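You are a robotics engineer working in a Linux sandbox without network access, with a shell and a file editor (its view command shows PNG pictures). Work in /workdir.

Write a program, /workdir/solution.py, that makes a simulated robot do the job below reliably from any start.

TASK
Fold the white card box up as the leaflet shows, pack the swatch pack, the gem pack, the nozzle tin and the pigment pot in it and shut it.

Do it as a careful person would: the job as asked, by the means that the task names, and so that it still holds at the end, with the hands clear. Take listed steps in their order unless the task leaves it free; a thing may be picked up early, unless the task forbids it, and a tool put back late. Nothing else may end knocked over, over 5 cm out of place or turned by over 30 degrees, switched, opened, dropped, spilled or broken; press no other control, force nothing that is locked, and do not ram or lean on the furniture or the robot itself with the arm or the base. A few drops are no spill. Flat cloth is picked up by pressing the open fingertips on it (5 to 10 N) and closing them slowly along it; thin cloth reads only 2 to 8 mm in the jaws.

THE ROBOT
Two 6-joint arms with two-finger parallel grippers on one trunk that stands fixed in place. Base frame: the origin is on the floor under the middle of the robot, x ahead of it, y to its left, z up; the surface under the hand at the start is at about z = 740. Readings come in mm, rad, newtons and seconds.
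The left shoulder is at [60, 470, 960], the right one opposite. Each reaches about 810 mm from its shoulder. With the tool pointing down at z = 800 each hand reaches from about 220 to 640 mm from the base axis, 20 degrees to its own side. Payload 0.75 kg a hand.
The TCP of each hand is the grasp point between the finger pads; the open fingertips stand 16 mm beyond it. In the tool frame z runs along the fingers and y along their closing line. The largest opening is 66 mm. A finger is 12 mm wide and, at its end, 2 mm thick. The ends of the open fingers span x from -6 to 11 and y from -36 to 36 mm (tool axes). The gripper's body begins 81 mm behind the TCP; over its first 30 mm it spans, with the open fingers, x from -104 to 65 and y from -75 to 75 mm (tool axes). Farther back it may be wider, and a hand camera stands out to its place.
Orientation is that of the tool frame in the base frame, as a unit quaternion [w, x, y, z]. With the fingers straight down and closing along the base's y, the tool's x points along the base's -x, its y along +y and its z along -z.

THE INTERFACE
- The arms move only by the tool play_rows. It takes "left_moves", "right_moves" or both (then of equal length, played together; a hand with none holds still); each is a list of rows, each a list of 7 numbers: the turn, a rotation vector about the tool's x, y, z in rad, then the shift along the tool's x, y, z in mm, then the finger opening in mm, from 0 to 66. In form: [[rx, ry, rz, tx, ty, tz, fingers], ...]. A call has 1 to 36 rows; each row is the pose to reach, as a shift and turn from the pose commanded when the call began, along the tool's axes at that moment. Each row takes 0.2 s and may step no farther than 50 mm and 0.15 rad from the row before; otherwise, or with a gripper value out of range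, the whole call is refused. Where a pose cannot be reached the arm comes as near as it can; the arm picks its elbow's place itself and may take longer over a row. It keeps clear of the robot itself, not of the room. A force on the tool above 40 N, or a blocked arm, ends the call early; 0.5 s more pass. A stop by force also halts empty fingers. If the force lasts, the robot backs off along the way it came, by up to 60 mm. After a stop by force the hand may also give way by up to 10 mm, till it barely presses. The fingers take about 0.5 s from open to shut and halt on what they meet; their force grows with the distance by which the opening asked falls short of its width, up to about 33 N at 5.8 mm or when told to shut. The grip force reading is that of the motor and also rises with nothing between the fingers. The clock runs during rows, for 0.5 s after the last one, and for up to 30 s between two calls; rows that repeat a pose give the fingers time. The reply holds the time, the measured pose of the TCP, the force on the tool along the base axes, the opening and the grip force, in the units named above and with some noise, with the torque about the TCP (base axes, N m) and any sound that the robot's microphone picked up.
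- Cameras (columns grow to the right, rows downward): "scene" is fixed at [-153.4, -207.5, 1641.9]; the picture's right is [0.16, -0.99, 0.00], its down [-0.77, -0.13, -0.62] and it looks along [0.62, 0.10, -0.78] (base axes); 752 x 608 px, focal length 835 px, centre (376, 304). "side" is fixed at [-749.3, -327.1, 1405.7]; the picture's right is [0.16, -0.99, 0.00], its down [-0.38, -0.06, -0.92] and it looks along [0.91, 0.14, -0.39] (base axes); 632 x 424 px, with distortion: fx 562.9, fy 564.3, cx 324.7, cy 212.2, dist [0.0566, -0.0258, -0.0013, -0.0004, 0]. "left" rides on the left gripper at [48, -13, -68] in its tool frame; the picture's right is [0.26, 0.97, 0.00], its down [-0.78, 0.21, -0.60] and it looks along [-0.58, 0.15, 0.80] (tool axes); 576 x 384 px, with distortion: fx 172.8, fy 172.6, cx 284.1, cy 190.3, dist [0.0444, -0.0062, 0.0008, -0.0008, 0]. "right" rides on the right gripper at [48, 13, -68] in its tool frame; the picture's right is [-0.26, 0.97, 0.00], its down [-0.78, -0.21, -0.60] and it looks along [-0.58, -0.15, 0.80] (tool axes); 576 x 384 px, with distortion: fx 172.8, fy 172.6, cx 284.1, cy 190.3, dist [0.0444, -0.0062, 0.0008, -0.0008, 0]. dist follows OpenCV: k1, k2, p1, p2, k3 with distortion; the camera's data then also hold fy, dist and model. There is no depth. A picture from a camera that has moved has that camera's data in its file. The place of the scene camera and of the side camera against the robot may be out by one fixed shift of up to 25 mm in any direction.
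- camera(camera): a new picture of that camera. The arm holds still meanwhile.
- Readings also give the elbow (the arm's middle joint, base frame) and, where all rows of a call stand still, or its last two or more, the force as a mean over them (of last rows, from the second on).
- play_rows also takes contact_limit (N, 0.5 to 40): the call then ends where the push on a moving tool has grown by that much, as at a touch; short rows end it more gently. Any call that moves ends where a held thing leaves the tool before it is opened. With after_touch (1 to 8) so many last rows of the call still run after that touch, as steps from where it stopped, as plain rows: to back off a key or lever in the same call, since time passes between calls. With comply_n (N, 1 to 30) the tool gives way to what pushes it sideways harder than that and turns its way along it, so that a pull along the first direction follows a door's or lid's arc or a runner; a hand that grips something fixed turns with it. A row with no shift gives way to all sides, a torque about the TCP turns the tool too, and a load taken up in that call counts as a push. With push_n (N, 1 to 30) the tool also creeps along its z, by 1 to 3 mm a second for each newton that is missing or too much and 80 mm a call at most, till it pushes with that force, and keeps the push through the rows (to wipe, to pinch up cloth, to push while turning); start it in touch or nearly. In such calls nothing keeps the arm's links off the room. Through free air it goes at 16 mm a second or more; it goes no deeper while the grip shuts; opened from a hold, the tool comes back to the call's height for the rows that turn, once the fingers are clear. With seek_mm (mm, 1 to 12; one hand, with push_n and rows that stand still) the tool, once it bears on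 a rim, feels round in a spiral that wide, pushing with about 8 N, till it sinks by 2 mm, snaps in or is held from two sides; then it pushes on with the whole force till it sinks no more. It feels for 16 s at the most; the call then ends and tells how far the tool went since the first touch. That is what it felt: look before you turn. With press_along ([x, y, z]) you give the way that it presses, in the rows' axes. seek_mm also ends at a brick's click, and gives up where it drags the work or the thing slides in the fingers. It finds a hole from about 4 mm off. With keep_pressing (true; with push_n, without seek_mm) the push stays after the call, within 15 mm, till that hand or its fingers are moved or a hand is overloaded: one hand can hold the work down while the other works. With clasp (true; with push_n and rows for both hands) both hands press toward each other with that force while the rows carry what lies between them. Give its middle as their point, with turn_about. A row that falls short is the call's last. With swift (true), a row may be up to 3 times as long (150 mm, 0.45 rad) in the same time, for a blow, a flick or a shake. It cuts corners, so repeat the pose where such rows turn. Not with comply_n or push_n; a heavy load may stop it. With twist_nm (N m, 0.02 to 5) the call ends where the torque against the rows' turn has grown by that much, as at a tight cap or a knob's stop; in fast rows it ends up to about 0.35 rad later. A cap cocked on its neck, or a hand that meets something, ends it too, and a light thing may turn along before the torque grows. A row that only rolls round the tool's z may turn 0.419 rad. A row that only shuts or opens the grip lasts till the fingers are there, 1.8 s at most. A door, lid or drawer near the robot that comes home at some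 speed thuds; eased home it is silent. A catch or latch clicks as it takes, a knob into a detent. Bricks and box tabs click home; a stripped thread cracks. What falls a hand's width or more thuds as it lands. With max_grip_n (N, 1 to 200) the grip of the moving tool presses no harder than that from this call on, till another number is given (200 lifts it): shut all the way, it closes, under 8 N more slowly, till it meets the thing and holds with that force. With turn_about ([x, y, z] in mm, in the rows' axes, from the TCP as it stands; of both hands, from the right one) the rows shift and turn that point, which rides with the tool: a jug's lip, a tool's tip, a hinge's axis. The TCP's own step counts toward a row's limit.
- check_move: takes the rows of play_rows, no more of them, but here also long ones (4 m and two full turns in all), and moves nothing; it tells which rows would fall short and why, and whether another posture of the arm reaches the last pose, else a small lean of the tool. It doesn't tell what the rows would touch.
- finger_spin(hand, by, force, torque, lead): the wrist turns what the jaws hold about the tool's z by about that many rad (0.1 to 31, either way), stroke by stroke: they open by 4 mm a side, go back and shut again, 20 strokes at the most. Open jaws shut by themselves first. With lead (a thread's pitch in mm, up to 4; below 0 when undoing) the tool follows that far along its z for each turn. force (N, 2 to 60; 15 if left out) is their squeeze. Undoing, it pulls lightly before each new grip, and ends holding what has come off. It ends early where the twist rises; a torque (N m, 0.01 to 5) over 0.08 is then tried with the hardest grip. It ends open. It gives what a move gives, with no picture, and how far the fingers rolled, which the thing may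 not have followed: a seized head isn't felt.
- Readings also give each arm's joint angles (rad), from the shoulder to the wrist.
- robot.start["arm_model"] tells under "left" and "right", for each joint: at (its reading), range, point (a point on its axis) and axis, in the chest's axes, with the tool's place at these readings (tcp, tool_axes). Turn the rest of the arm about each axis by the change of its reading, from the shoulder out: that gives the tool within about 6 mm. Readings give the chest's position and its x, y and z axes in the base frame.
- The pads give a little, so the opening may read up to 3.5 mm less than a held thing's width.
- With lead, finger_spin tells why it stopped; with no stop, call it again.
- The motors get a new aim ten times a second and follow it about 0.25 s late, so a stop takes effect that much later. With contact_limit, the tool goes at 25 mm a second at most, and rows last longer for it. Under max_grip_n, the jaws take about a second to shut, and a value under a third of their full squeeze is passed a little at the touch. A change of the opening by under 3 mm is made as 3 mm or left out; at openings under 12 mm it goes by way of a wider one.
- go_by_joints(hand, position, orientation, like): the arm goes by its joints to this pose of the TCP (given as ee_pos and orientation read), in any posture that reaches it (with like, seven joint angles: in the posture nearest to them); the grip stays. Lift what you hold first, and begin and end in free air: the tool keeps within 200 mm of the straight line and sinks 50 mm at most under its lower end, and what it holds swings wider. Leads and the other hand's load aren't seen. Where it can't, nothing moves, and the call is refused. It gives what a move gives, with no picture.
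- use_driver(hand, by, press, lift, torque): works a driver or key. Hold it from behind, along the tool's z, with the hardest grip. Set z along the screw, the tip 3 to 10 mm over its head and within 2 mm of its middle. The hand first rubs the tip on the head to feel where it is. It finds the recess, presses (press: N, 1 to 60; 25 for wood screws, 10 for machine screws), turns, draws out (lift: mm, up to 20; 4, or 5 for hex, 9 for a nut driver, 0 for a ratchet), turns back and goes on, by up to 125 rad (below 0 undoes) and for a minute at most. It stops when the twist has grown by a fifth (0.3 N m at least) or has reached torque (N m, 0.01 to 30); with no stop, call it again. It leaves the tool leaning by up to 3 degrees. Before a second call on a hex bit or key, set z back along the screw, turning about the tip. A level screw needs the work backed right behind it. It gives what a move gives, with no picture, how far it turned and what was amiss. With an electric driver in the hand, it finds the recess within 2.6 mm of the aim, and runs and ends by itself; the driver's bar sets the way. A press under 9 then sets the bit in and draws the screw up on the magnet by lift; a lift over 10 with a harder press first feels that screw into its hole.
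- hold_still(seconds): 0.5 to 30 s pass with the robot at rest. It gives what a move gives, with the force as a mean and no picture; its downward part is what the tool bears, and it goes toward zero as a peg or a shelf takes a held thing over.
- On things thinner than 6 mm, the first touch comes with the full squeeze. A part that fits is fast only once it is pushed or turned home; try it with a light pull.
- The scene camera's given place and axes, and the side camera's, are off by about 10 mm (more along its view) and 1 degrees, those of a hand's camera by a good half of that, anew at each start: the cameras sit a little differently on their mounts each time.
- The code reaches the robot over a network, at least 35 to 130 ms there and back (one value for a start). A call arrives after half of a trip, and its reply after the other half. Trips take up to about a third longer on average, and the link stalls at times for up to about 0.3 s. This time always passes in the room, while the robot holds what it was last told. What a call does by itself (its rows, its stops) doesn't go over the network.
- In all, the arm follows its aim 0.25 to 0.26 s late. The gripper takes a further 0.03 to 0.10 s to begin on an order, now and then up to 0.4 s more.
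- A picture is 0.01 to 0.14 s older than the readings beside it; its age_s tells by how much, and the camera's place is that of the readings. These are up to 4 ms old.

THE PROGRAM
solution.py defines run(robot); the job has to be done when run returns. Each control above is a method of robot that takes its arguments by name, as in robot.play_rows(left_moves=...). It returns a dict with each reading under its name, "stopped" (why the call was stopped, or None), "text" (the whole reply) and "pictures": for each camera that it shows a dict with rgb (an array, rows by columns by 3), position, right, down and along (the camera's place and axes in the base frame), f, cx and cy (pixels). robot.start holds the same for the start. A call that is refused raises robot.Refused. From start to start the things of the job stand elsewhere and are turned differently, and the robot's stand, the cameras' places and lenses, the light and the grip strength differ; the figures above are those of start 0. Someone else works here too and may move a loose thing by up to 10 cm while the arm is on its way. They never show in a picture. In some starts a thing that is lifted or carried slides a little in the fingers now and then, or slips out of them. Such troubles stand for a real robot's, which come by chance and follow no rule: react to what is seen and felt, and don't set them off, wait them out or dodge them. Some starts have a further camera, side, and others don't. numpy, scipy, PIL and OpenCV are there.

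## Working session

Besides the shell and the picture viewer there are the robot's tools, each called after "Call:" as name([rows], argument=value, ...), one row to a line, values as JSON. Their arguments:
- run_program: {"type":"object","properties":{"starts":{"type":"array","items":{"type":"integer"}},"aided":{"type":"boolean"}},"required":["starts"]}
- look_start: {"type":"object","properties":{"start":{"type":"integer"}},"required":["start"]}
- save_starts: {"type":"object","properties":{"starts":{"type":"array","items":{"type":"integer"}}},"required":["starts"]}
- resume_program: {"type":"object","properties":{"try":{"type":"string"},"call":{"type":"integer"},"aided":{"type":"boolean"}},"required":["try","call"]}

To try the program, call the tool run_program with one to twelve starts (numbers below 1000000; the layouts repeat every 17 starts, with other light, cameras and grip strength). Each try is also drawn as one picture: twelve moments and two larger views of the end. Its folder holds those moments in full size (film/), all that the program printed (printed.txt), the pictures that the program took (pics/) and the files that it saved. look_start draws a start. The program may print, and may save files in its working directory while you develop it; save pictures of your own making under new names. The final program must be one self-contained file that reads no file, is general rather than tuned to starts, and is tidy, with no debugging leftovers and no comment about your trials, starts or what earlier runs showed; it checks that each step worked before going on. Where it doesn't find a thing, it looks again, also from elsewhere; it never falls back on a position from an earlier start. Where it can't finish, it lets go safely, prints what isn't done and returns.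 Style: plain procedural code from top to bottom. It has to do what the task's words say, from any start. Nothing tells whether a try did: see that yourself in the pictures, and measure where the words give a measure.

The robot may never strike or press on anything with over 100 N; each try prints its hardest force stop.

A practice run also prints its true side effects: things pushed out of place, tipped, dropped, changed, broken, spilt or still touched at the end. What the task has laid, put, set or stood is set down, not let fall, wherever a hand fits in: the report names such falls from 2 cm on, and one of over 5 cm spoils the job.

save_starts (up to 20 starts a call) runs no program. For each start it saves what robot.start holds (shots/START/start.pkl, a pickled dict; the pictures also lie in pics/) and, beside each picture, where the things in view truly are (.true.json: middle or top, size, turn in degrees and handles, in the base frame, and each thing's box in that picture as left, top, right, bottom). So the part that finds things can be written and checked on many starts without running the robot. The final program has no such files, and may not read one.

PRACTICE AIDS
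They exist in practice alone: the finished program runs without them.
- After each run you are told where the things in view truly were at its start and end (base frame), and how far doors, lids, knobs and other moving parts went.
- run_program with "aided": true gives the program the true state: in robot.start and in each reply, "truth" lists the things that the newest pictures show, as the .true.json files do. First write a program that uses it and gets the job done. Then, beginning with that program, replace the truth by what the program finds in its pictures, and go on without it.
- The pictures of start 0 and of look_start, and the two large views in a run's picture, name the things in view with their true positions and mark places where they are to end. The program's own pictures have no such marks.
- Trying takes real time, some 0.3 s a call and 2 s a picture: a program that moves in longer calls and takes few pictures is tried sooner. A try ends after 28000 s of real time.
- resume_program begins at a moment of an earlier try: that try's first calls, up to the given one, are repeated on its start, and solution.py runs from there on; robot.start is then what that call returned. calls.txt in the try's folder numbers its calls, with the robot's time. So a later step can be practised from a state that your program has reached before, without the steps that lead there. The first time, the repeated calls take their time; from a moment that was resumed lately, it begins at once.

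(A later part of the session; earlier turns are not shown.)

Call:
run_program(starts=[101,102,103,104,105,106,107,108,109,110,111,112])

```text
start 101: the program ran to its end; ended at 1524 s after 750 calls; force stops 0; side effects: none; picture: runs/082_start101/film.png
truly, at the start (base frame, mm): white card box middle [436.0, -70.0, 741.0], turned 174.0 degrees; swatch pack middle [414.0, 391.0, 750.0], turned -36.0 degrees; white card box inside top [435.0, -71.0, 743.0], turned 174.0 degrees; gem pack middle [484.0, 255.0, 750.0], turned 94.0 degrees; nozzle tin middle [304.0, 198.0, 750.0], turned -73.0 degrees; pigment pot middle [379.0, 287.0, 751.0], turned 8.0 degrees; white card box right side middle [323.0, -59.0, 741.0], turned to -0.0 degrees (shut 90.0, open 0.0); white card box right front ear middle [333.0, 43.0, 741.0], turned to -0.0 degrees (shut 90.0, open 0.0); white card box right back ear middle [313.0, -161.0, 741.0], turned to 0.0 degrees (shut 90.0, open 0.0); white card box front wall middle [446.0, 33.0, 741.0], turned to -0.0 degrees (shut 90.0, open 0.0); white card box wall top middle [448.0, 63.0, 741.0], turned to -0.0 degrees (shut 90.0, open 0.0); white card box inner wall middle [451.0, 92.0, 741.0], turned to -0.0 degrees (shut 90.0, open 0.0); white card box back wall middle [426.0, -172.0, 741.0], turned to -0.0 degrees (shut 90.0, open 0.0); white card box right lid wing middle [314.0, -263.0, 741.0], turned to 0.0 degrees (shut 90.0, open 0.0); white card box left side middle [548.0, -81.0, 741.0], turned to -0.0 degrees (shut 90.0, open 0.0); white card box left front ear middle [558.0, 22.0, 741.0], turned to -0.0 degrees (shut 90.0, open 0.0)
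truly, at the end (base frame, mm): white card box middle [400.0, 1.0, 741.0], turned 177.0 degrees; swatch pack middle [368.0, -26.0, 753.0], turned 87.0 degrees; white card box inside top [400.0, -1.0, 743.0], turned 177.0 degrees; gem pack middle [434.0, -36.0, 753.0], turned -94.0 degrees; nozzle tin middle [436.0, 28.0, 753.0], turned -4.0 degrees; pigment pot middle [372.0, 37.0, 754.0], turned 117.0 degrees; white card box wall top middle [405.0, 74.0, 794.0], turned to 93.2 degrees (shut 90.0, open 0.0); white card box right front ear middle [348.0, 78.0, 768.0], turned to 89.6 degrees (shut 90.0, open 0.0); white card box right back ear middle [339.0, -69.0, 768.0], turned to 89.5 degrees (shut 90.0, open 0.0); white card box front wall middle [405.0, 78.0, 768.0], turned to 89.5 degrees (shut 90.0, open 0.0); white card box back wall middle [396.0, -77.0, 768.0], turned to 87.6 degrees (shut 90.0, open 0.0); white card box inner wall middle [405.0, 70.0, 768.0], turned to 86.1 degrees (shut 90.0, open 0.0); white card box lid flap middle [404.0, 66.0, 772.0], turned to 87.3 degrees (shut 90.0, open 0.0)
truly, parts that move: white card box right side turns from 90 (shut) to 0 (open) degrees: -0 at the start, -0 to 143.2 on the way, 89.7 at the end; white card box right front ear turns from 90 (shut) to 0 (open) degrees: -0 at the start, -19.1 to 160.6 on the way, 89.6 at the end; white card box right back ear turns from 90 (shut) to 0 (open) degrees: 0 at the start, -19.1 to 153.8 on the way, 89.5 at the end; white card box front wall turns from 90 (shut) to 0 (open) degrees: -0 at the start, -0.1 to 90.8 on the way, 89.5 at the end; white card box wall top turns from 90 (shut) to 0 (open) degrees: -0 at the start, -0 to 94.5 on the way, 93.2 at the end; white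 card box inner wall turns from 90 (shut) to 0 (open) degrees: -0 at the start, -0.2 to 125 on the way, 86.1 at the end; white card box back wall turns from 90 (shut) to 0 (open) degrees: -0 at the start, -0.1 to 90.5 on the way, 87.6 at the end; white card box right lid wing turns from 90 (shut) to 0 (open) degrees: 0 at the start, 0 to 155.7 on the way, 89.7 at the end
The box is folded, packed and shut.

start 102: the program ran to its end; ended at 1618 s after 838 calls; force stops 3, the hardest at 40 N; side effects: none; picture: runs/082_start102/film.png
truly, at the start (base frame, mm): white card box middle [376.0, -154.0, 741.0], turned 130.0 degrees; swatch pack middle [675.0, -155.0, 750.0], turned 0.0 degrees; white card box inside top [374.0, -155.0, 743.0], turned 130.0 degrees; gem pack middle [556.0, 192.0, 750.0], turned 32.0 degrees; nozzle tin middle [426.0, 114.0, 750.0], turned -16.0 degrees; pigment pot middle [614.0, 122.0, 751.0], turned 143.0 degrees; white card box right front ear middle [382.0, -2.0, 741.0], turned to -0.0 degrees (shut 90.0, open 0.0); white card box right side middle [303.0, -67.0, 741.0], turned to -0.0 degrees (shut 90.0, open 0.0); white card box back wall middle [296.0, -220.0, 741.0], turned to -0.0 degrees (shut 90.0, open 0.0); white card box right back ear middle [225.0, -133.0, 741.0], turned to 0.0 degrees (shut 90.0, open 0.0); white card box wall top middle [478.0, -69.0, 741.0], turned to -0.0 degrees (shut 90.0, open 0.0); white card box inner wall middle [501.0, -51.0, 741.0], turned to -0.0 degrees (shut 90.0, open 0.0); white card box front wall middle [455.0, -88.0, 741.0], turned to -0.0 degrees (shut 90.0, open 0.0); white card box left side middle [448.0, -241.0, 741.0], turned to -0.0 degrees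 (shut 90.0, open 0.0); white card box lid middle [221.0, -283.0, 741.0], turned to 0.0 degrees (shut 90.0, open 0.0); white card box left back ear middle [369.0, -307.0, 741.0], turned to 0.0 degrees (shut 90.0, open 0.0)
truly, at the end (base frame, mm): white card box middle [381.0, 40.0, 741.0], turned 179.0 degrees; swatch pack middle [347.0, 11.0, 753.0], turned 89.0 degrees; white card box inside top [381.0, 38.0, 743.0], turned 179.0 degrees; gem pack middle [410.0, 9.0, 753.0], turned 89.0 degrees; nozzle tin middle [410.0, 70.0, 753.0], turned -2.0 degrees; pigment pot middle [350.0, 72.0, 754.0], turned -103.0 degrees; box leaflet middle [524.0, -460.0, 873.0], turned -154.0 degrees; white card box wall top middle [383.0, 114.0, 794.0], turned to 93.8 degrees (shut 90.0, open 0.0); white card box right front ear middle [325.0, 115.0, 768.0], turned to 89.6 degrees (shut 90.0, open 0.0); white card box front wall middle [383.0, 117.0, 768.0], turned to 89.5 degrees (shut 90.0, open 0.0); white card box inner wall middle [383.0, 110.0, 768.0], turned to 85.4 degrees (shut 90.0, open 0.0); white card box lid flap middle [382.0, 105.0, 768.0], turned to 85.8 degrees (shut 90.0, open 0.0); white card box left front ear middle [440.0, 112.0, 768.0], turned to 89.6 degrees (shut 90.0, open 0.0)
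truly, parts that move: white card box right front ear turns from 90 (shut) to 0 (open) degrees: -0 at the start, -9.1 to 146.4 on the way, 89.6 at the end; white card box right side turns from 90 (shut) to 0 (open) degrees: -0 at the start, -0 to 139 on the way, 89.8 at the end; white card box back wall turns from 90 (shut) to 0 (open) degrees: -0 at the start, -0 to 90.5 on the way, 87.6 at the end; white card box right back ear turns from 90 (shut) to 0 (open) degrees: 0 at the start, -9.1 to 147.3 on the way, 89.5 at the end; white card box wall top turns from 90 (shut) to 0 (open) degrees: -0 at the start, -0 to 94.8 on the way, 93.8 at the end; white card box inner wall turns from 90 (shut) to 0 (open) degrees: -0 at the start, -0.3 to 123 on the way, 85.4 at the end; white card box front wall turns from 90 (shut) to 0 (open) degrees: -0 at the start, -0.1 to 93.1 on the way, 89.5 at the end; white card box left side turns from 90 (shut) to 0 (open) degrees: -0 at the start, -0 to 138 on the way, 89.8 at the end
Trying again: stopped in row 3 (left hand): the force on the tool passed its limit at 40 N (the readings are from after the stop); the commanded pose is now the measured one
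Trying again: stopped in row 9 (left hand): the force on the tool passed its limit at 40 N (the readings are from after the stop); the commanded pose is now the measured one
The box is folded, packed and shut.

start 103: the program ran to its end; ended at 1693 s after 881 calls; force stops 0; side effects: none; picture: runs/082_start103/film.png
truly, at the start (base frame, mm): white card box middle [295.0, -124.0, 741.0], turned 122.0 degrees; swatch pack middle [549.0, 33.0, 750.0], turned -81.0 degrees; white card box inside top [294.0, -125.0, 743.0], turned 122.0 degrees; gem pack middle [694.0, 204.0, 750.0], turned -44.0 degrees; nozzle tin middle [624.0, 91.0, 750.0], turned 75.0 degrees; pigment pot middle [484.0, 101.0, 751.0], turned -91.0 degrees; white card box right side middle [235.0, -28.0, 741.0], turned to -0.0 degrees (shut 90.0, open 0.0); white card box front wall middle [383.0, -69.0, 741.0], turned to -0.0 degrees (shut 90.0, open 0.0); white card box right front ear middle [322.0, 26.0, 741.0], turned to -0.0 degrees (shut 90.0, open 0.0); white card box back wall middle [208.0, -179.0, 741.0], turned to -0.0 degrees (shut 90.0, open 0.0); white card box wall top middle [408.0, -53.0, 741.0], turned to -0.0 degrees (shut 90.0, open 0.0); white card box right back ear middle [148.0, -83.0, 741.0], turned to 0.0 degrees (shut 90.0, open 0.0); white card box left side middle [356.0, -220.0, 741.0], turned to -0.0 degrees (shut 90.0, open 0.0); white card box inner wall middle [433.0, -38.0, 741.0], turned to -0.0 degrees (shut 90.0, open 0.0); white card box left front ear middle [442.0, -165.0, 741.0], turned to -0.0 degrees (shut 90.0, open 0.0); white card box left back ear middle [269.0, -274.0, 741.0], turned to 0.0 degrees (shut 90.0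, open 0.0)
truly, at the end (base frame, mm): white card box middle [410.0, 25.0, 741.0], turned 169.0 degrees; swatch pack middle [371.0, 4.0, 753.0], turned 80.0 degrees; white card box inside top [409.0, 23.0, 743.0], turned 169.0 degrees; gem pack middle [434.0, -13.0, 753.0], turned -101.0 degrees; nozzle tin middle [445.0, 46.0, 753.0], turned 38.0 degrees; pigment pot middle [383.0, 65.0, 754.0], turned -96.0 degrees; box leaflet middle [564.0, -345.0, 873.0], turned -142.0 degrees; white card box wall top middle [424.0, 97.0, 795.0], turned to 90.0 degrees (shut 90.0, open 0.0); white card box right front ear middle [367.0, 108.0, 768.0], turned to 89.6 degrees (shut 90.0, open 0.0); white card box front wall middle [424.0, 101.0, 768.0], turned to 89.5 degrees (shut 90.0, open 0.0); white card box inner wall middle [423.0, 94.0, 768.0], turned to 89.2 degrees (shut 90.0, open 0.0); white card box lid flap middle [422.0, 89.0, 771.0], turned to 86.9 degrees (shut 90.0, open 0.0)
truly, parts that move: white card box right side turns from 90 (shut) to 0 (open) degrees: -0 at the start, -0 to 140.6 on the way, 89.4 at the end; white card box front wall turns from 90 (shut) to 0 (open) degrees: -0 at the start, -0.1 to 96.5 on the way, 89.5 at the end; white card box right front ear turns from 90 (shut) to 0 (open) degrees: -0 at the start, -12.4 to 160.3 on the way, 89.6 at the end; white card box back wall turns from 90 (shut) to 0 (open) degrees: -0 at the start, -0.4 to 90.5 on the way, 87.4 at the end; white card box wall top turns from 90 (shut) to 0 (open) degrees: -0 at the start, -0 to 91.4 on the way, 90 at the end; white card box right back ear turns from 90 (shut) to 0 (open) degrees: 0 at the start, -12.4 to 150.9 on the way, 89.5 at the end; white card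 box left side turns from 90 (shut) to 0 (open) degrees: -0 at the start, -0 to 139 on the way, 89.3 at the end; white card box inner wall turns from 90 (shut) to 0 (open) degrees: -0 at the start, -0 to 124.3 on the way, 89.2 at the end
Trying again: the jaws have lost the edge of the right lid wing
Trying again: the jaws have lost the edge of the left lid wing
The box is folded, packed and shut.

start 104: the program ran to its end; ended at 1384 s after 710 calls; force stops 0; side effects: none; picture: runs/082_start104/film.png
truly, at the start (base frame, mm): white card box middle [333.0, -15.0, 741.0], turned -174.0 degrees; swatch pack middle [479.0, 303.0, 750.0], turned 127.0 degrees; white card box inside top [334.0, -17.0, 743.0], turned -174.0 degrees; gem pack middle [392.0, 244.0, 750.0], turned 106.0 degrees; nozzle tin middle [433.0, 426.0, 750.0], turned 4.0 degrees; pigment pot middle [265.0, 395.0, 751.0], turned -123.0 degrees; white card box front wall middle [324.0, 87.0, 741.0], turned to -0.0 degrees (shut 90.0, open 0.0); white card box wall top middle [321.0, 117.0, 741.0], turned to -0.0 degrees (shut 90.0, open 0.0); white card box right front ear middle [211.0, 76.0, 741.0], turned to -0.0 degrees (shut 90.0, open 0.0); white card box inner wall middle [318.0, 146.0, 741.0], turned to -0.0 degrees (shut 90.0, open 0.0); white card box right side middle [221.0, -26.0, 741.0], turned to -0.0 degrees (shut 90.0, open 0.0); white card box left front ear middle [436.0, 98.0, 741.0], turned to -0.0 degrees (shut 90.0, open 0.0); white card box left side middle [446.0, -4.0, 741.0], turned to -0.0 degrees (shut 90.0, open 0.0); white card box back wall middle [343.0, -118.0, 741.0], turned to -0.0 degrees (shut 90.0, open 0.0); white card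 box right back ear middle [231.0, -128.0, 741.0], turned to 0.0 degrees (shut 90.0, open 0.0); white card box left back ear middle [456.0, -107.0, 741.0], turned to 0.0 degrees (shut 90.0, open 0.0)
truly, at the end (base frame, mm): white card box middle [396.0, -2.0, 741.0], turned -164.0 degrees; swatch pack middle [375.0, -41.0, 753.0], turned 106.0 degrees; white card box inside top [396.0, -4.0, 743.0], turned -164.0 degrees; gem pack middle [438.0, -25.0, 753.0], turned 106.0 degrees; nozzle tin middle [419.0, 33.0, 753.0], turned 109.0 degrees; pigment pot middle [358.0, 20.0, 754.0], turned -14.0 degrees; white card box wall top middle [376.0, 69.0, 794.0], turned to 93.5 degrees (shut 90.0, open 0.0); white card box right back ear middle [361.0, -88.0, 768.0], turned to 89.5 degrees (shut 90.0, open 0.0); white card box front wall middle [375.0, 72.0, 768.0], turned to 89.5 degrees (shut 90.0, open 0.0); white card box left front ear middle [431.0, 84.0, 768.0], turned to 89.6 degrees (shut 90.0, open 0.0); white card box inner wall middle [377.0, 65.0, 768.0], turned to 85.7 degrees (shut 90.0, open 0.0); white card box lid flap middle [378.0, 61.0, 771.0], turned to 86.8 degrees (shut 90.0, open 0.0); white card box right front ear middle [321.0, 53.0, 768.0], turned to 89.6 degrees (shut 90.0, open 0.0)
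truly, parts that move: white card box front wall turns from 90 (shut) to 0 (open) degrees: -0 at the start, -0.1 to 94.4 on the way, 89.5 at the end; white card box wall top turns from 90 (shut) to 0 (open) degrees: -0 at the start, -0 to 94.8 on the way, 93.5 at the end; white card box right front ear turns from 90 (shut) to 0 (open) degrees: -0 at the start, -19.8 to 154.7 on the way, 89.6 at the end; white card box inner wall turns from 90 (shut) to 0 (open) degrees: -0 at the start, -0 to 122.3 on the way, 85.7 at the end; white card box right side turns from 90 (shut) to 0 (open) degrees: -0 at the start, -0 to 143.5 on the way, 89.8 at the end; white card box left front ear turns from 90 (shut) to 0 (open) degrees: -0 at the start, -8.9 to 156.8 on the way, 89.6 at the end; white card box left side turns from 90 (shut) to 0 (open) degrees: -0 at the start, -0 to 138.9 on the way, 89.8 at the end; white card box back wall turns from 90 (shut) to 0 (open) degrees: -0 at the start, -0.1 to 90.5 on the way, 87.6 at the end
The box is folded, packed and shut.

start 105: the program ran to its end; ended at 1684 s after 854 calls; force stops 1, the hardest at 40 N; side effects: none; picture: runs/082_start105/film.png
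truly, at the start (base frame, mm): white card box middle [378.0, -55.0, 741.0], turned 147.0 degrees; swatch pack middle [516.0, 157.0, 750.0], turned 5.0 degrees; white card box inside top [377.0, -57.0, 743.0], turned 147.0 degrees; gem pack middle [369.0, 270.0, 750.0], turned 121.0 degrees; nozzle tin middle [338.0, 360.0, 750.0], turned 124.0 degrees; pigment pot middle [506.0, 283.0, 751.0], turned -110.0 degrees; white card box back wall middle [322.0, -143.0, 741.0], turned to -0.0 degrees (shut 90.0, open 0.0); white card box right side middle [282.0, 5.0, 741.0], turned to -0.0 degrees (shut 90.0, open 0.0); white card box right back ear middle [227.0, -81.0, 741.0], turned to 0.0 degrees (shut 90.0, open 0.0); white card box front wall middle [433.0, 32.0, 741.0], turned to -0.0 degrees (shut 90.0, open 0.0); white card box left side middle [473.0, -116.0, 741.0], turned to -0.0 degrees (shut 90.0, open 0.0); white card box right front ear middle [338.0, 92.0, 741.0], turned to -0.0 degrees (shut 90.0, open 0.0); white card box wall top middle [449.0, 57.0, 741.0], turned to -0.0 degrees (shut 90.0, open 0.0); white card box left back ear middle [418.0, -203.0, 741.0], turned to 0.0 degrees (shut 90.0, open 0.0); white card box left front ear middle [528.0, -30.0, 741.0], turned to -0.0 degrees (shut 90.0, open 0.0); white card box inner wall middle [465.0, 82.0, 741.0], turned to -0.0 degrees (shut 90.0, open 0.0)
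truly, at the end (base frame, mm): white card box middle [404.0, 7.0, 741.0], turned 180.0 degrees; swatch pack middle [370.0, -19.0, 753.0], turned 90.0 degrees; white card box inside top [404.0, 6.0, 743.0], turned 180.0 degrees; gem pack middle [437.0, -30.0, 753.0], turned -91.0 degrees; nozzle tin middle [436.0, 34.0, 753.0], turned -126.0 degrees; pigment pot middle [371.0, 39.0, 754.0], turned -131.0 degrees; white card box wall top middle [405.0, 81.0, 795.0], turned to 89.3 degrees (shut 90.0, open 0.0); white card box right front ear middle [347.0, 81.0, 768.0], turned to 89.6 degrees (shut 90.0, open 0.0); white card box front wall middle [405.0, 84.0, 768.0], turned to 89.5 degrees (shut 90.0, open 0.0); white card box inner wall middle [404.0, 77.0, 768.0], turned to 90.0 degrees (shut 90.0, open 0.0); white card box lid flap middle [404.0, 72.0, 771.0], turned to 86.8 degrees (shut 90.0, open 0.0); white card box right back ear middle [346.0, -66.0, 768.0], turned to 89.5 degrees (shut 90.0, open 0.0)
truly, parts that move: white card box back wall turns from 90 (shut) to 0 (open) degrees: -0 at the start, -0.1 to 90.5 on the way, 87.7 at the end; white card box right side turns from 90 (shut) to 0 (open) degrees: -0 at the start, -0 to 140.7 on the way, 89.4 at the end; white card box right back ear turns from 90 (shut) to 0 (open) degrees: 0 at the start, -12.5 to 151.9 on the way, 89.5 at the end; white card box front wall turns from 90 (shut) to 0 (open) degrees: -0 at the start, -0.1 to 95 on the way, 89.5 at the end; white card box left side turns from 90 (shut) to 0 (open) degrees: -0 at the start, -0 to 142.2 on the way, 89.4 at the end; white card box right front ear turns from 90 (shut) to 0 (open) degrees: -0 at the start, -12.5 to 158.2 on the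 way, 89.6 at the end; white card box wall top turns from 90 (shut) to 0 (open) degrees: -0 at the start, -0 to 90.4 on the way, 89.3 at the end; white card box left back ear turns from 90 (shut) to 0 (open) degrees: 0 at the start, -12.5 to 163.2 on the way, 89.5 at the end
Trying again: stopped in row 10 (left hand): the force on the tool passed its limit at 40 N (the readings are from after the stop); the commanded pose is now the measured one
Trying again: the jaws have lost the edge of the left lid wing
The box is folded, packed and shut.

start 106: the program ran to its end; ended at 1821 s after 881 calls; force stops 0; side effects: none; picture: runs/082_start106/film.png
truly, at the start (base frame, mm): white card box middle [304.0, -179.0, 741.0], turned 167.0 degrees; swatch pack middle [544.0, -46.0, 750.0], turned -107.0 degrees; white card box inside top [304.0, -181.0, 743.0], turned 167.0 degrees; gem pack middle [692.0, 161.0, 750.0], turned -146.0 degrees; nozzle tin middle [382.0, 65.0, 750.0], turned -130.0 degrees; pigment pot middle [536.0, 91.0, 751.0], turned 39.0 degrees; white card box front wall middle [327.0, -79.0, 741.0], turned to -0.0 degrees (shut 90.0, open 0.0); white card box inner wall middle [341.0, -21.0, 741.0], turned to -0.0 degrees (shut 90.0, open 0.0); white card box wall top middle [334.0, -49.0, 741.0], turned to -0.0 degrees (shut 90.0, open 0.0); white card box left side middle [414.0, -204.0, 741.0], turned to -0.0 degrees (shut 90.0, open 0.0); white card box right side middle [194.0, -154.0, 741.0], turned to 0.0 degrees (shut 90.0, open 0.0); white card box left front ear middle [437.0, -105.0, 741.0], turned to -0.0 degrees (shut 90.0, open 0.0); white card box back wall middle [281.0, -280.0, 741.0], turned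 to -0.0 degrees (shut 90.0, open 0.0); white card box right front ear middle [217.0, -54.0, 741.0], turned to -0.0 degrees (shut 90.0, open 0.0); white card box left back ear middle [391.0, -304.0, 741.0], turned to 0.0 degrees (shut 90.0, open 0.0); white card box right back ear middle [171.0, -254.0, 741.0], turned to 0.0 degrees (shut 90.0, open 0.0)
truly, at the end (base frame, mm): white card box middle [411.0, -23.0, 741.0], turned -180.0 degrees; swatch pack middle [379.0, -55.0, 753.0], turned -90.0 degrees; white card box inside top [411.0, -25.0, 743.0], turned -180.0 degrees; gem pack middle [445.0, -58.0, 753.0], turned 90.0 degrees; nozzle tin middle [444.0, 4.0, 753.0], turned -124.0 degrees; pigment pot middle [378.0, 9.0, 754.0], turned -4.0 degrees; box leaflet middle [580.0, -480.0, 873.0], turned -134.0 degrees; white card box back wall middle [412.0, -101.0, 768.0], turned to 87.7 degrees (shut 90.0, open 0.0); white card box wall top middle [411.0, 50.0, 794.0], turned to 90.9 degrees (shut 90.0, open 0.0); white card box left back ear middle [469.0, -97.0, 768.0], turned to 89.5 degrees (shut 90.0, open 0.0)
truly, parts that move: white card box front wall turns from 90 (shut) to 0 (open) degrees: -0 at the start, -0.1 to 91.1 on the way, 89.5 at the end; white card box inner wall turns from 90 (shut) to 0 (open) degrees: -0 at the start, -0.1 to 137.5 on the way, 88.3 at the end; white card box wall top turns from 90 (shut) to 0 (open) degrees: -0 at the start, -0.1 to 92.3 on the way, 90.9 at the end; white card box left side turns from 90 (shut) to 0 (open) degrees: -0 at the start, -0 to 142.6 on the way, 89.5 at the end; white card box right side turns from 90 (shut) to 0 (open) degrees: 0 at the start, 0 to 142.4 on the way, 89.5 at the end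; white card box left front ear turns from 90 (shut) to 0 (open) degrees: -0 at the start, -13.5 to 163.1 on the way, 89.6 at the end; white card box back wall turns from 90 (shut) to 0 (open) degrees: -0 at the start, -0.1 to 90.5 on the way, 87.7 at the end; white card box right front ear turns from 90 (shut) to 0 (open) degrees: -0 at the start, -17 to 161.7 on the way, 89.6 at the end
Trying again: the inner wall does not fold flat
The box is folded, packed and shut.

start 107: the program ran to its end; ended at 1545 s after 749 calls; force stops 0; side effects: none; picture: runs/082_start107/film.png
truly, at the start (base frame, mm): white card box middle [487.0, -49.0, 741.0], turned -165.0 degrees; swatch pack middle [616.0, 344.0, 750.0], turned 20.0 degrees; white card box inside top [487.0, -51.0, 743.0], turned -165.0 degrees; gem pack middle [427.0, 211.0, 750.0], turned -109.0 degrees; nozzle tin middle [299.0, 229.0, 750.0], turned -21.0 degrees; pigment pot middle [395.0, 324.0, 751.0], turned -162.0 degrees; white card box right side middle [378.0, -79.0, 741.0], turned to -0.0 degrees (shut 90.0, open 0.0); white card box right front ear middle [351.0, 20.0, 741.0], turned to -0.0 degrees (shut 90.0, open 0.0); white card box right back ear middle [404.0, -178.0, 741.0], turned to 0.0 degrees (shut 90.0, open 0.0); white card box front wall middle [460.0, 50.0, 741.0], turned to -0.0 degrees (shut 90.0, open 0.0); white card box inner wall middle [445.0, 108.0, 741.0], turned to -0.0 degrees (shut 90.0, open 0.0); white card box wall top middle [452.0, 79.0, 741.0], turned to -0.0 degrees (shut 90.0, open 0.0); white card box back wall middle [514.0, -149.0, 741.0], turned to -0.0 degrees (shut 90.0, open 0.0); white card box right lid wing middle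 [441.0, -273.0, 741.0], turned to 0.0 degrees (shut 90.0, open 0.0); white card box left side middle [596.0, -20.0, 741.0], turned to -0.0 degrees (shut 90.0, open 0.0); white card box lid middle [539.0, -244.0, 741.0], turned to 0.0 degrees (shut 90.0, open 0.0)
truly, at the end (base frame, mm): white card box middle [383.0, -10.0, 741.0], turned 173.0 degrees; swatch pack middle [345.0, -35.0, 753.0], turned -97.0 degrees; white card box inside top [382.0, -11.0, 743.0], turned 173.0 degrees; gem pack middle [410.0, -48.0, 753.0], turned -98.0 degrees; nozzle tin middle [417.0, 14.0, 753.0], turned 63.0 degrees; pigment pot middle [354.0, 29.0, 754.0], turned -51.0 degrees; white card box wall top middle [392.0, 63.0, 794.0], turned to 90.7 degrees (shut 90.0, open 0.0); white card box back wall middle [373.0, -87.0, 768.0], turned to 87.6 degrees (shut 90.0, open 0.0); white card box right back ear middle [317.0, -76.0, 768.0], turned to 89.5 degrees (shut 90.0, open 0.0); white card box right front ear middle [335.0, 70.0, 768.0], turned to 89.6 degrees (shut 90.0, open 0.0); white card box left back ear middle [431.0, -90.0, 768.0], turned to 89.5 degrees (shut 90.0, open 0.0); white card box front wall middle [392.0, 67.0, 768.0], turned to 89.5 degrees (shut 90.0, open 0.0)
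truly, parts that move: white card box right side turns from 90 (shut) to 0 (open) degrees: -0 at the start, -0 to 139.4 on the way, 89.4 at the end; white card box right front ear turns from 90 (shut) to 0 (open) degrees: -0 at the start, -9.9 to 147.7 on the way, 89.6 at the end; white card box right back ear turns from 90 (shut) to 0 (open) degrees: 0 at the start, -9.8 to 158.7 on the way, 89.5 at the end; white card box front wall turns from 90 (shut) to 0 (open) degrees: -0 at the start, -0.1 to 96.1 on the way, 89.5 at the end; white card box inner wall turns from 90 (shut) to 0 (open) degrees: -0 at the start, -0 to 123.3 on the way, 88.6 at the end; white card box wall top turns from 90 (shut) to 0 (open) degrees: -0 at the start, -0 to 92 on the way, 90.7 at the end; white card box back wall turns from 90 (shut) to 0 (open) degrees: -0 at the start, -0.2 to 90.6 on the way, 87.6 at the end; white card box right lid wing turns from 90 (shut) to 0 (open) degrees: 0 at the start, 0 to 152.2 on the way, 88 at the end
Trying again: no posture fits to fold the left side
Trying again: the jaws have lost the edge of the left lid wing
The box is folded, packed and shut.

start 108: the program ran to its end; ended at 1660 s after 862 calls; force stops 0; side effects: none; picture: runs/082_start108/film.png
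truly, at the start (base frame, mm): white card box middle [343.0, -154.0, 741.0], turned -157.0 degrees; swatch pack middle [240.0, 208.0, 750.0], turned 7.0 degrees; white card box inside top [344.0, -156.0, 743.0], turned -157.0 degrees; gem pack middle [465.0, 202.0, 750.0], turned 71.0 degrees; nozzle tin middle [315.0, 293.0, 750.0], turned 91.0 degrees; pigment pot middle [350.0, 156.0, 751.0], turned 134.0 degrees; white card box front wall middle [304.0, -59.0, 741.0], turned to -0.0 degrees (shut 90.0, open 0.0); white card box wall top middle [292.0, -31.0, 741.0], turned to -0.0 degrees (shut 90.0, open 0.0); white card box inner wall middle [281.0, -4.0, 741.0], turned to -0.0 degrees (shut 90.0, open 0.0); white card box right front ear middle [200.0, -103.0, 741.0], turned to -0.0 degrees (shut 90.0, open 0.0); white card box right side middle [239.0, -197.0, 741.0], turned to -0.0 degrees (shut 90.0, open 0.0); white card box left front ear middle [409.0, -16.0, 741.0], turned to -0.0 degrees (shut 90.0, open 0.0); white card box left side middle [448.0, -111.0, 741.0], turned to -0.0 degrees (shut 90.0, open 0.0); white card box back wall middle [383.0, -249.0, 741.0], turned to -0.0 degrees (shut 90.0, open 0.0); white card box right back ear middle [278.0, -292.0, 741.0], turned to 0.0 degrees (shut 90.0, open 0.0); white card box left back ear middle [487.0, -205.0, 741.0], turned to 0.0 degrees (shut 90.0, open 0.0)
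truly, at the end (base frame, mm): white card box middle [380.0, 12.0, 741.0], turned -177.0 degrees; swatch pack middle [348.0, -16.0, 753.0], turned -87.0 degrees; white card box inside top [381.0, 11.0, 743.0], turned -177.0 degrees; gem pack middle [413.0, -19.0, 753.0], turned 90.0 degrees; nozzle tin middle [409.0, 46.0, 753.0], turned 180.0 degrees; pigment pot middle [346.0, 49.0, 754.0], turned -91.0 degrees; white card box wall top middle [376.0, 86.0, 795.0], turned to 88.4 degrees (shut 90.0, open 0.0); white card box front wall middle [376.0, 89.0, 768.0], turned to 89.5 degrees (shut 90.0, open 0.0); white card box right front ear middle [319.0, 82.0, 768.0], turned to 89.6 degrees (shut 90.0, open 0.0); white card box inner wall middle [377.0, 82.0, 769.0], turned to 90.9 degrees (shut 90.0, open 0.0); white card box lid flap middle [377.0, 77.0, 769.0], turned to 86.1 degrees (shut 90.0, open 0.0); white card box left front ear middle [434.0, 89.0, 768.0], turned to 89.6 degrees (shut 90.0, open 0.0); white card box right back ear middle [327.0, -64.0, 768.0], turned to 89.5 degrees (shut 90.0, open 0.0)
truly, parts that move: white card box front wall turns from 90 (shut) to 0 (open) degrees: -0 at the start, -0.1 to 90.6 on the way, 89.5 at the end; white card box wall top turns from 90 (shut) to 0 (open) degrees: -0 at the start, -0 to 89.7 on the way, 88.4 at the end; white card box inner wall turns from 90 (shut) to 0 (open) degrees: -0 at the start, -0 to 131 on the way, 90.9 at the end; white card box right front ear turns from 90 (shut) to 0 (open) degrees: -0 at the start, -21.3 to 152.2 on the way, 89.6 at the end; white card box right side turns from 90 (shut) to 0 (open) degrees: -0 at the start, -0 to 144.5 on the way, 89.5 at the end; white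 card box left front ear turns from 90 (shut) to 0 (open) degrees: -0 at the start, -13.9 to 159.6 on the way, 89.6 at the end; white card box left side turns from 90 (shut) to 0 (open) degrees: -0 at the start, -0 to 143.1 on the way, 89.5 at the end; white card box back wall turns from 90 (shut) to 0 (open) degrees: -0 at the start, -0.3 to 90.5 on the way, 87.5 at the end
The box is folded, packed and shut.

start 109: the program ran to its end; ended at 1716 s after 933 calls; force stops 0; side effects: none; picture: runs/082_start109/film.png
truly, at the start (base frame, mm): white card box middle [454.0, -114.0, 741.0], turned -157.0 degrees; swatch pack middle [506.0, 229.0, 750.0], turned 52.0 degrees; white card box inside top [455.0, -116.0, 743.0], turned -157.0 degrees; gem pack middle [685.0, 221.0, 750.0], turned 151.0 degrees; nozzle tin middle [270.0, 106.0, 750.0], turned -109.0 degrees; pigment pot middle [320.0, 378.0, 751.0], turned -10.0 degrees; white card box right front ear middle [310.0, -65.0, 741.0], turned to -0.0 degrees (shut 90.0, open 0.0); white card box front wall middle [414.0, -19.0, 741.0], turned to -0.0 degrees (shut 90.0, open 0.0); white card box wall top middle [402.0, 8.0, 741.0], turned to -0.0 degrees (shut 90.0, open 0.0); white card box inner wall middle [390.0, 35.0, 741.0], turned to -0.0 degrees (shut 90.0, open 0.0); white card box right side middle [350.0, -159.0, 741.0], turned to -0.0 degrees (shut 90.0, open 0.0); white card box left front ear middle [518.0, 24.0, 741.0], turned to -0.0 degrees (shut 90.0, open 0.0); white card box right back ear middle [391.0, -253.0, 741.0], turned to 0.0 degrees (shut 90.0, open 0.0); white card box left side middle [558.0, -70.0, 741.0], turned to -0.0 degrees (shut 90.0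, open 0.0); white card box back wall middle [495.0, -209.0, 741.0], turned to -0.0 degrees (shut 90.0, open 0.0); white card box left back ear middle [599.0, -164.0, 741.0], turned to 0.0 degrees (shut 90.0, open 0.0)
truly, at the end (base frame, mm): white card box middle [393.0, 5.0, 741.0], turned 177.0 degrees; swatch pack middle [362.0, -24.0, 753.0], turned 85.0 degrees; white card box inside top [393.0, 4.0, 743.0], turned 177.0 degrees; gem pack middle [423.0, -30.0, 753.0], turned 87.0 degrees; nozzle tin middle [428.0, 34.0, 753.0], turned -6.0 degrees; pigment pot middle [363.0, 42.0, 754.0], turned 85.0 degrees; white card box wall top middle [397.0, 79.0, 794.0], turned to 92.7 degrees (shut 90.0, open 0.0); white card box right front ear middle [340.0, 82.0, 768.0], turned to 89.6 degrees (shut 90.0, open 0.0); white card box front wall middle [397.0, 82.0, 768.0], turned to 89.5 degrees (shut 90.0, open 0.0); white card box right back ear middle [332.0, -65.0, 768.0], turned to 89.5 degrees (shut 90.0, open 0.0); white card box back wall middle [389.0, -72.0, 768.0], turned to 87.6 degrees (shut 90.0, open 0.0); white card box inner wall middle [397.0, 75.0, 768.0], turned to 86.5 degrees (shut 90.0, open 0.0); white card box lid flap middle [396.0, 70.0, 772.0], turned to 87.0 degrees (shut 90.0, open 0.0)
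truly, parts that move: white card box right front ear turns from 90 (shut) to 0 (open) degrees: -0 at the start, -16.8 to 158 on the way, 89.6 at the end; white card box front wall turns from 90 (shut) to 0 (open) degrees: -0 at the start, -0.1 to 90.7 on the way, 89.5 at the end; white card box wall top turns from 90 (shut) to 0 (open) degrees: -0 at the start, -0 to 94 on the way, 92.7 at the end; white card box inner wall turns from 90 (shut) to 0 (open) degrees: -0 at the start, -0.1 to 127 on the way, 86.5 at the end; white card box right side turns from 90 (shut) to 0 (open) degrees: -0 at the start, -0 to 142.3 on the way, 89.7 at the end; white card box left front ear turns from 90 (shut) to 0 (open) degrees: -0 at the start, -11.8 to 163.1 on the way, 89.6 at the end; white card box right back ear turns from 90 (shut) to 0 (open) degrees: 0 at the start, -16.8 to 158.8 on the way, 89.5 at the end; white card box left side turns from 90 (shut) to 0 (open) degrees: -0 at the start, -0 to 141.8 on the way, 89.7 at the end
Trying again: the jaws have lost the edge of the right side
Trying again: the jaws have lost the edge of the left lid wing
The box is folded, packed and shut.

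start 110: the program ran to its end; ended at 1606 s after 829 calls; force stops 1, the hardest at 40 N; side effects: none; picture: runs/082_start110/film.png
truly, at the start (base frame, mm): white card box middle [451.0, -26.0, 741.0], turned -178.0 degrees; swatch pack middle [340.0, 253.0, 750.0], turned -175.0 degrees; white card box inside top [451.0, -28.0, 743.0], turned -178.0 degrees; gem pack middle [545.0, 210.0, 750.0], turned -103.0 degrees; nozzle tin middle [527.0, 305.0, 750.0], turned 120.0 degrees; pigment pot middle [620.0, 288.0, 751.0], turned -149.0 degrees; white card box right side middle [338.0, -31.0, 741.0], turned to -0.0 degrees (shut 90.0, open 0.0); white card box right back ear middle [343.0, -133.0, 741.0], turned to 0.0 degrees (shut 90.0, open 0.0); white card box back wall middle [456.0, -129.0, 741.0], turned to -0.0 degrees (shut 90.0, open 0.0); white card box right front ear middle [334.0, 72.0, 741.0], turned to -0.0 degrees (shut 90.0, open 0.0); white card box right lid wing middle [358.0, -234.0, 741.0], turned to 0.0 degrees (shut 90.0, open 0.0); white card box inner wall middle [445.0, 137.0, 741.0], turned to -0.0 degrees (shut 90.0, open 0.0); white card box front wall middle [447.0, 77.0, 741.0], turned to -0.0 degrees (shut 90.0, open 0.0); white card box lid middle [460.0, -227.0, 741.0], turned to 0.0 degrees (shut 90.0, open 0.0); white card box wall top middle [446.0, 107.0, 741.0], turned to -0.0 degrees (shut 90.0, open 0.0); white card box left side middle [564.0, -21.0, 741.0], turned to -0.0 degrees (shut 90.0, open 0.0)
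truly, at the end (base frame, mm): white card box middle [400.0, 20.0, 741.0], turned 174.0 degrees; swatch pack middle [364.0, -2.0, 753.0], turned -96.0 degrees; white card box inside top [400.0, 19.0, 743.0], turned 174.0 degrees; gem pack middle [430.0, -15.0, 753.0], turned -96.0 degrees; nozzle tin middle [435.0, 49.0, 753.0], turned -176.0 degrees; pigment pot middle [372.0, 60.0, 754.0], turned -62.0 degrees; white card box wall top middle [408.0, 93.0, 794.0], turned to 93.7 degrees (shut 90.0, open 0.0); white card box right front ear middle [351.0, 99.0, 768.0], turned to 89.6 degrees (shut 90.0, open 0.0); white card box front wall middle [408.0, 97.0, 768.0], turned to 89.5 degrees (shut 90.0, open 0.0); white card box inner wall middle [407.0, 90.0, 768.0], turned to 85.6 degrees (shut 90.0, open 0.0); white card box lid flap middle [407.0, 85.0, 769.0], turned to 86.1 degrees (shut 90.0, open 0.0)
truly, parts that move: white card box right side turns from 90 (shut) to 0 (open) degrees: -0 at the start, -0 to 142.1 on the way, 89.8 at the end; white card box right back ear turns from 90 (shut) to 0 (open) degrees: 0 at the start, -15.9 to 151.7 on the way, 89.5 at the end; white card box back wall turns from 90 (shut) to 0 (open) degrees: -0 at the start, -0.1 to 90.5 on the way, 87.7 at the end; white card box right front ear turns from 90 (shut) to 0 (open) degrees: -0 at the start, -15.9 to 158.1 on the way, 89.6 at the end; white card box right lid wing turns from 90 (shut) to 0 (open) degrees: 0 at the start, 0 to 154.7 on the way, 88.2 at the end; white card box inner wall turns from 90 (shut) to 0 (open) degrees: -0 at the start, -0 to 123.1 on the way, 85.6 at the end; white card box front wall turns from 90 (shut) to 0 (open) degrees: -0 at the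 start, -0.1 to 94.2 on the way, 89.5 at the end; white card box lid turns from 90 (shut) to 0 (open) degrees: 0 at the start, -1 to 93.7 on the way, 93.7 at the end
Trying again: stopped in row 26 (right hand): the force on the tool passed its limit at 40 N (the readings are from after the stop); the commanded pose is now the measured one
Trying again: the jaws have lost the edge of the right lid wing
The box is folded, packed and shut.

start 111: the program ran to its end; ended at 1587 s after 766 calls; force stops 0; side effects: none; picture: runs/082_start111/film.png
truly, at the start (base frame, mm): white card box middle [320.0, -31.0, 741.0], turned -149.0 degrees; swatch pack middle [471.0, 224.0, 750.0], turned -151.0 degrees; white card box inside top [321.0, -32.0, 743.0], turned -149.0 degrees; gem pack middle [252.0, 303.0, 750.0], turned 40.0 degrees; nozzle tin middle [441.0, 326.0, 750.0], turned 110.0 degrees; pigment pot middle [501.0, 134.0, 751.0], turned -10.0 degrees; white card box back wall middle [374.0, -119.0, 741.0], turned to -0.0 degrees (shut 90.0, open 0.0); white card box left side middle [416.0, 28.0, 741.0], turned to -0.0 degrees (shut 90.0, open 0.0); white card box left back ear middle [470.0, -59.0, 741.0], turned to 0.0 degrees (shut 90.0, open 0.0); white card box right side middle [223.0, -90.0, 741.0], turned to -0.0 degrees (shut 90.0, open 0.0); white card box right back ear middle [277.0, -177.0, 741.0], turned to 0.0 degrees (shut 90.0, open 0.0); white card box front wall middle [266.0, 58.0, 741.0], turned to -0.0 degrees (shut 90.0, open 0.0); white card box lid middle [425.0, -202.0, 741.0], turned to 0.0 degrees (shut 90.0, open 0.0); white card box wall top middle [250.0, 83.0, 741.0], turned to -0.0 degrees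 (shut 90.0, open 0.0); white card box left front ear middle [363.0, 116.0, 741.0], turned to -0.0 degrees (shut 90.0, open 0.0); white card box right front ear middle [170.0, -2.0, 741.0], turned to -0.0 degrees (shut 90.0, open 0.0)
truly, at the end (base frame, mm): white card box middle [403.0, 18.0, 741.0], turned -177.0 degrees; swatch pack middle [371.0, -10.0, 753.0], turned -87.0 degrees; white card box inside top [403.0, 16.0, 743.0], turned -177.0 degrees; gem pack middle [435.0, -12.0, 753.0], turned 93.0 degrees; nozzle tin middle [432.0, 49.0, 753.0], turned 137.0 degrees; pigment pot middle [369.0, 51.0, 754.0], turned -53.0 degrees; white card box wall top middle [398.0, 91.0, 795.0], turned to 90.4 degrees (shut 90.0, open 0.0); white card box right front ear middle [341.0, 88.0, 768.0], turned to 89.6 degrees (shut 90.0, open 0.0); white card box front wall middle [398.0, 95.0, 768.0], turned to 89.5 degrees (shut 90.0, open 0.0); white card box inner wall middle [399.0, 88.0, 768.0], turned to 88.9 degrees (shut 90.0, open 0.0); white card box lid flap middle [399.0, 83.0, 770.0], turned to 86.5 degrees (shut 90.0, open 0.0); white card box left front ear middle [456.0, 95.0, 768.0], turned to 89.6 degrees (shut 90.0, open 0.0); white card box right back ear middle [350.0, -59.0, 768.0], turned to 89.5 degrees (shut 90.0, open 0.0)
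truly, parts that move: white card box back wall turns from 90 (shut) to 0 (open) degrees: -0 at the start, -0.1 to 90.5 on the way, 87.7 at the end; white card box left side turns from 90 (shut) to 0 (open) degrees: -0 at the start, -0 to 141.4 on the way, 89.4 at the end; white card box left back ear turns from 90 (shut) to 0 (open) degrees: 0 at the start, -14 to 161.5 on the way, 89.5 at the end; white card box right side turns from 90 (shut) to 0 (open) degrees: -0 at the start, -0 to 138.4 on the way, 89.4 at the end; white card box right back ear turns from 90 (shut) to 0 (open) degrees: 0 at the start, -7.8 to 159.2 on the way, 89.5 at the end; white card box front wall turns from 90 (shut) to 0 (open) degrees: -0 at the start, -0.1 to 95.9 on the way, 89.5 at the end; white card box lid turns from 90 (shut) to 0 (open) degrees: 0 at the start, -0.6 to 93.2 on the way, 93.2 at the end; white card box wall top turns from 90 (shut) to 0 (open) degrees: -0 at the start, -0 to 90.5 on the way, 90.4 at the end
Trying again: the jaws have lost the edge of the right side
Trying again: the jaws have lost the edge of the right lid wing
The box is folded, packed and shut.

start 112: the program ran to its end; ended at 1245 s after 606 calls; force stops 2, the hardest at 40 N; side effects: kit box right dust is still touched; picture: runs/082_start112/film.png
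truly, at the start (base frame, mm): white card box middle [293.0, -180.0, 741.0], turned 111.0 degrees; swatch pack middle [448.0, 64.0, 750.0], turned -82.0 degrees; white card box inside top [291.0, -181.0, 743.0], turned 111.0 degrees; gem pack middle [567.0, 3.0, 750.0], turned 135.0 degrees; nozzle tin middle [646.0, -244.0, 750.0], turned -113.0 degrees; pigment pot middle [484.0, -5.0, 751.0], turned -135.0 degrees; box leaflet middle [488.0, -539.0, 873.0], turned -127.0 degrees; white card box right front ear middle [347.0, -37.0, 741.0], turned to -0.0 degrees (shut 90.0, open 0.0); white card box left front ear middle [429.0, -248.0, 741.0], turned to -0.0 degrees (shut 90.0, open 0.0); white card box left side middle [334.0, -285.0, 741.0], turned to -0.0 degrees (shut 90.0, open 0.0); white card box right side middle [251.0, -75.0, 741.0], turned to -0.0 degrees (shut 90.0, open 0.0); white card box wall top middle [417.0, -132.0, 741.0], turned to -0.0 degrees (shut 90.0, open 0.0); white card box front wall middle [389.0, -142.0, 741.0], turned to -0.0 degrees (shut 90.0, open 0.0); white card box inner wall middle [444.0, -121.0, 741.0], turned to -0.0 degrees (shut 90.0, open 0.0); white card box left back ear middle [238.0, -323.0, 741.0], turned to 0.0 degrees (shut 90.0, open 0.0); white card box right back ear middle [156.0, -112.0, 741.0], turned to 0.0 degrees (shut 90.0, open 0.0)
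truly, at the end (base frame, mm): white card box middle [299.0, -131.0, 779.0], turned 167.0 degrees; swatch pack middle [563.0, 230.0, 750.0], turned 66.0 degrees; white card box inside top [299.0, -132.0, 780.0], turned 167.0 degrees; gem pack middle [618.0, 156.0, 750.0], turned 152.0 degrees; nozzle tin middle [646.0, -244.0, 750.0], turned -113.0 degrees; pigment pot middle [372.0, -427.0, 751.0], turned 99.0 degrees; white card box inner wall middle [339.0, -52.0, 827.0], turned to 68.6 degrees (shut 90.0, open 0.0); white card box left back ear middle [350.0, -216.0, 783.0], turned to 90.1 degrees (shut 90.0, open 0.0); white card box wall top middle [340.0, -27.0, 817.0], turned to 44.8 degrees (shut 90.0, open 0.0); white card box right back ear middle [242.0, -193.0, 832.0], turned to 88.3 degrees (shut 90.0, open 0.0); white card box left side middle [389.0, -150.0, 766.0], turned to 83.0 degrees (shut 90.0, open 0.0); white card box left front ear middle [381.0, -72.0, 779.0], turned to 87.8 degrees (shut 90.0, open 0.0); white card box right side middle [231.0, -114.0, 840.0], turned to 84.6 degrees (shut 90.0, open 0.0); white card box right front ear middle [273.0, -48.0, 828.0], turned to 87.9 degrees (shut 90.0, open 0.0); white card box front wall middle [327.0, -41.0, 796.0], turned to 51.4 degrees (shut 90.0, open 0.0); white card box back wall middle [278.0, -232.0, 784.0], turned to 6.1 degrees (shut 90.0, open 0.0)
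truly, parts that move: white card box right front ear turns from 90 (shut) to 0 (open) degrees: -0 at the start, -16.4 to 157.8 on the way, 87.9 at the end; white card box left front ear turns from 90 (shut) to 0 (open) degrees: -0 at the start, -17.1 to 160.7 on the way, 87.8 at the end; white card box left side turns from 90 (shut) to 0 (open) degrees: -0 at the start, -0 to 142.6 on the way, 83 at the end; white card box right side turns from 90 (shut) to 0 (open) degrees: -0 at the start, -0 to 142.2 on the way, 84.6 at the end; white card box wall top turns from 90 (shut) to 0 (open) degrees: -0 at the start, -0.2 to 80 on the way, 44.8 at the end; white card box front wall turns from 90 (shut) to 0 (open) degrees: -0 at the start, -0.1 to 94.6 on the way, 51.4 at the end; white card box inner wall turns from 90 (shut) to 0 (open) degrees: -0 at the start, -0 to 124.6 on the way, 68.6 at the end; white card box left back ear turns from 90 (shut) to 0 (open) degrees: 0 at the start, -17.1 to 159.7 on the way, 90.1 at the end
Looking again: right hand out of reach, approached as far as the arm can row 12 (row 12: the arm would meet the robot's body; short by 5.0 mm and 0.087 rad)
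Trying again: the box is not where it was
Trying again: stopped in row 9 (right hand): the force on the tool passed its limit at 40 N (the readings are from after the stop); the commanded pose is now the measured one
Trying again: stopped in row 5 (right hand): the force on the tool passed its limit at 40 N (the readings are from after the stop); the commanded pose is now the measured one
Stopped: the box is not to be seen. Not done: fold and lock the front wall; fold the wings, the flap and the lid; pack the four items; shut the box.
```

```bash
cd /workdir; ls runs/082_start112 runs/082_start112/film; ls runs/082_start112/pics | tail -30; tail -60 runs/082_start112/calls.txt | cut -c1-200
```

```text
runs/082_start112:
calls.txt
film
film.png
pics
printed.txt
solution.py

runs/082_start112/film:
00_0s.png
01_55s.png
02_108s.png
03_147s.png
04_214s.png
05_301s.png
06_419s.png
07_585s.png
08_804s.png
09_940s.png
10_1106s.png
11_1245s.png
566_left.json
566_left.png
568_left.json
568_left.png
571_right.json
571_right.png
586_right.json
586_right.png
588_right.json
588_right.png
590_right.json
590_right.png
642_left.json
642_left.png
644_left.json
644_left.png
646_left.json
646_left.png
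649_left.json
649_left.png
651_left.json
651_left.png
653_left.json
653_left.png
656_right.json
656_right.png
658_right.json
658_right.png
660_right.json
660_right.png
547 1134.2 s play_rows
548 1141.8 s play_rows
549 1143.6 s play_rows
550 1145.2 s play_rows
551 1146.9 s play_rows
552 1147.9 s play_rows
553 1151.5 s hold_still
554 1152.3 s play_rows
555 1154.9 s hold_still
556 1155.7 s play_rows
557 1157.1 s play_rows
558 1158.7 s play_rows
559 1166.9 s play_rows
560 1168.5 s play_rows
561 1169.7 s play_rows
562 1170.5 s play_rows
563 1171.9 s play_rows
564 1173.1 s play_rows
565 1174.3 s play_rows
566 1177.0 s hold_still
567 1178.3 s play_rows
568 1180.9 s hold_still
569 1181.7 s play_rows
570 1184.3 s hold_still
571 1185.6 s play_rows
572 1186.4 s play_rows
573 1187.2 s play_rows
574 1188.5 s play_rows
575 1191.1 s hold_still
576 1192.5 s play_rows
577 1195.1 s hold_still
578 1196.5 s play_rows
579 1197.4 s play_rows
580 1198.6 s play_rows
581 1200.3 s play_rows
582 1201.7 s play_rows
583 1202.9 s play_rows
584 1204.7 s play_rows
585 1205.6 s go_by_joints
586 1210.5 s play_rows
587 1211.3 s go_by_joints
588 1212.9 s play_rows
589 1213.0 s camera
590 1214.8 s play_rows
591 1214.9 s camera
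592 1217.2 s play_rows
593 1217.3 s camera
594 1234.7 s play_rows
595 1234.8 s camera
596 1236.2 s play_rows
597 1236.3 s camera
598 1237.8 s play_rows
599 1237.9 s camera
600 1240.0 s play_rows
601 1241.4 s play_rows
602 1241.5 s camera
603 1243.0 s play_rows
604 1243.1 s camera
605 1244.6 s play_rows
606 1244.7 s camera
```

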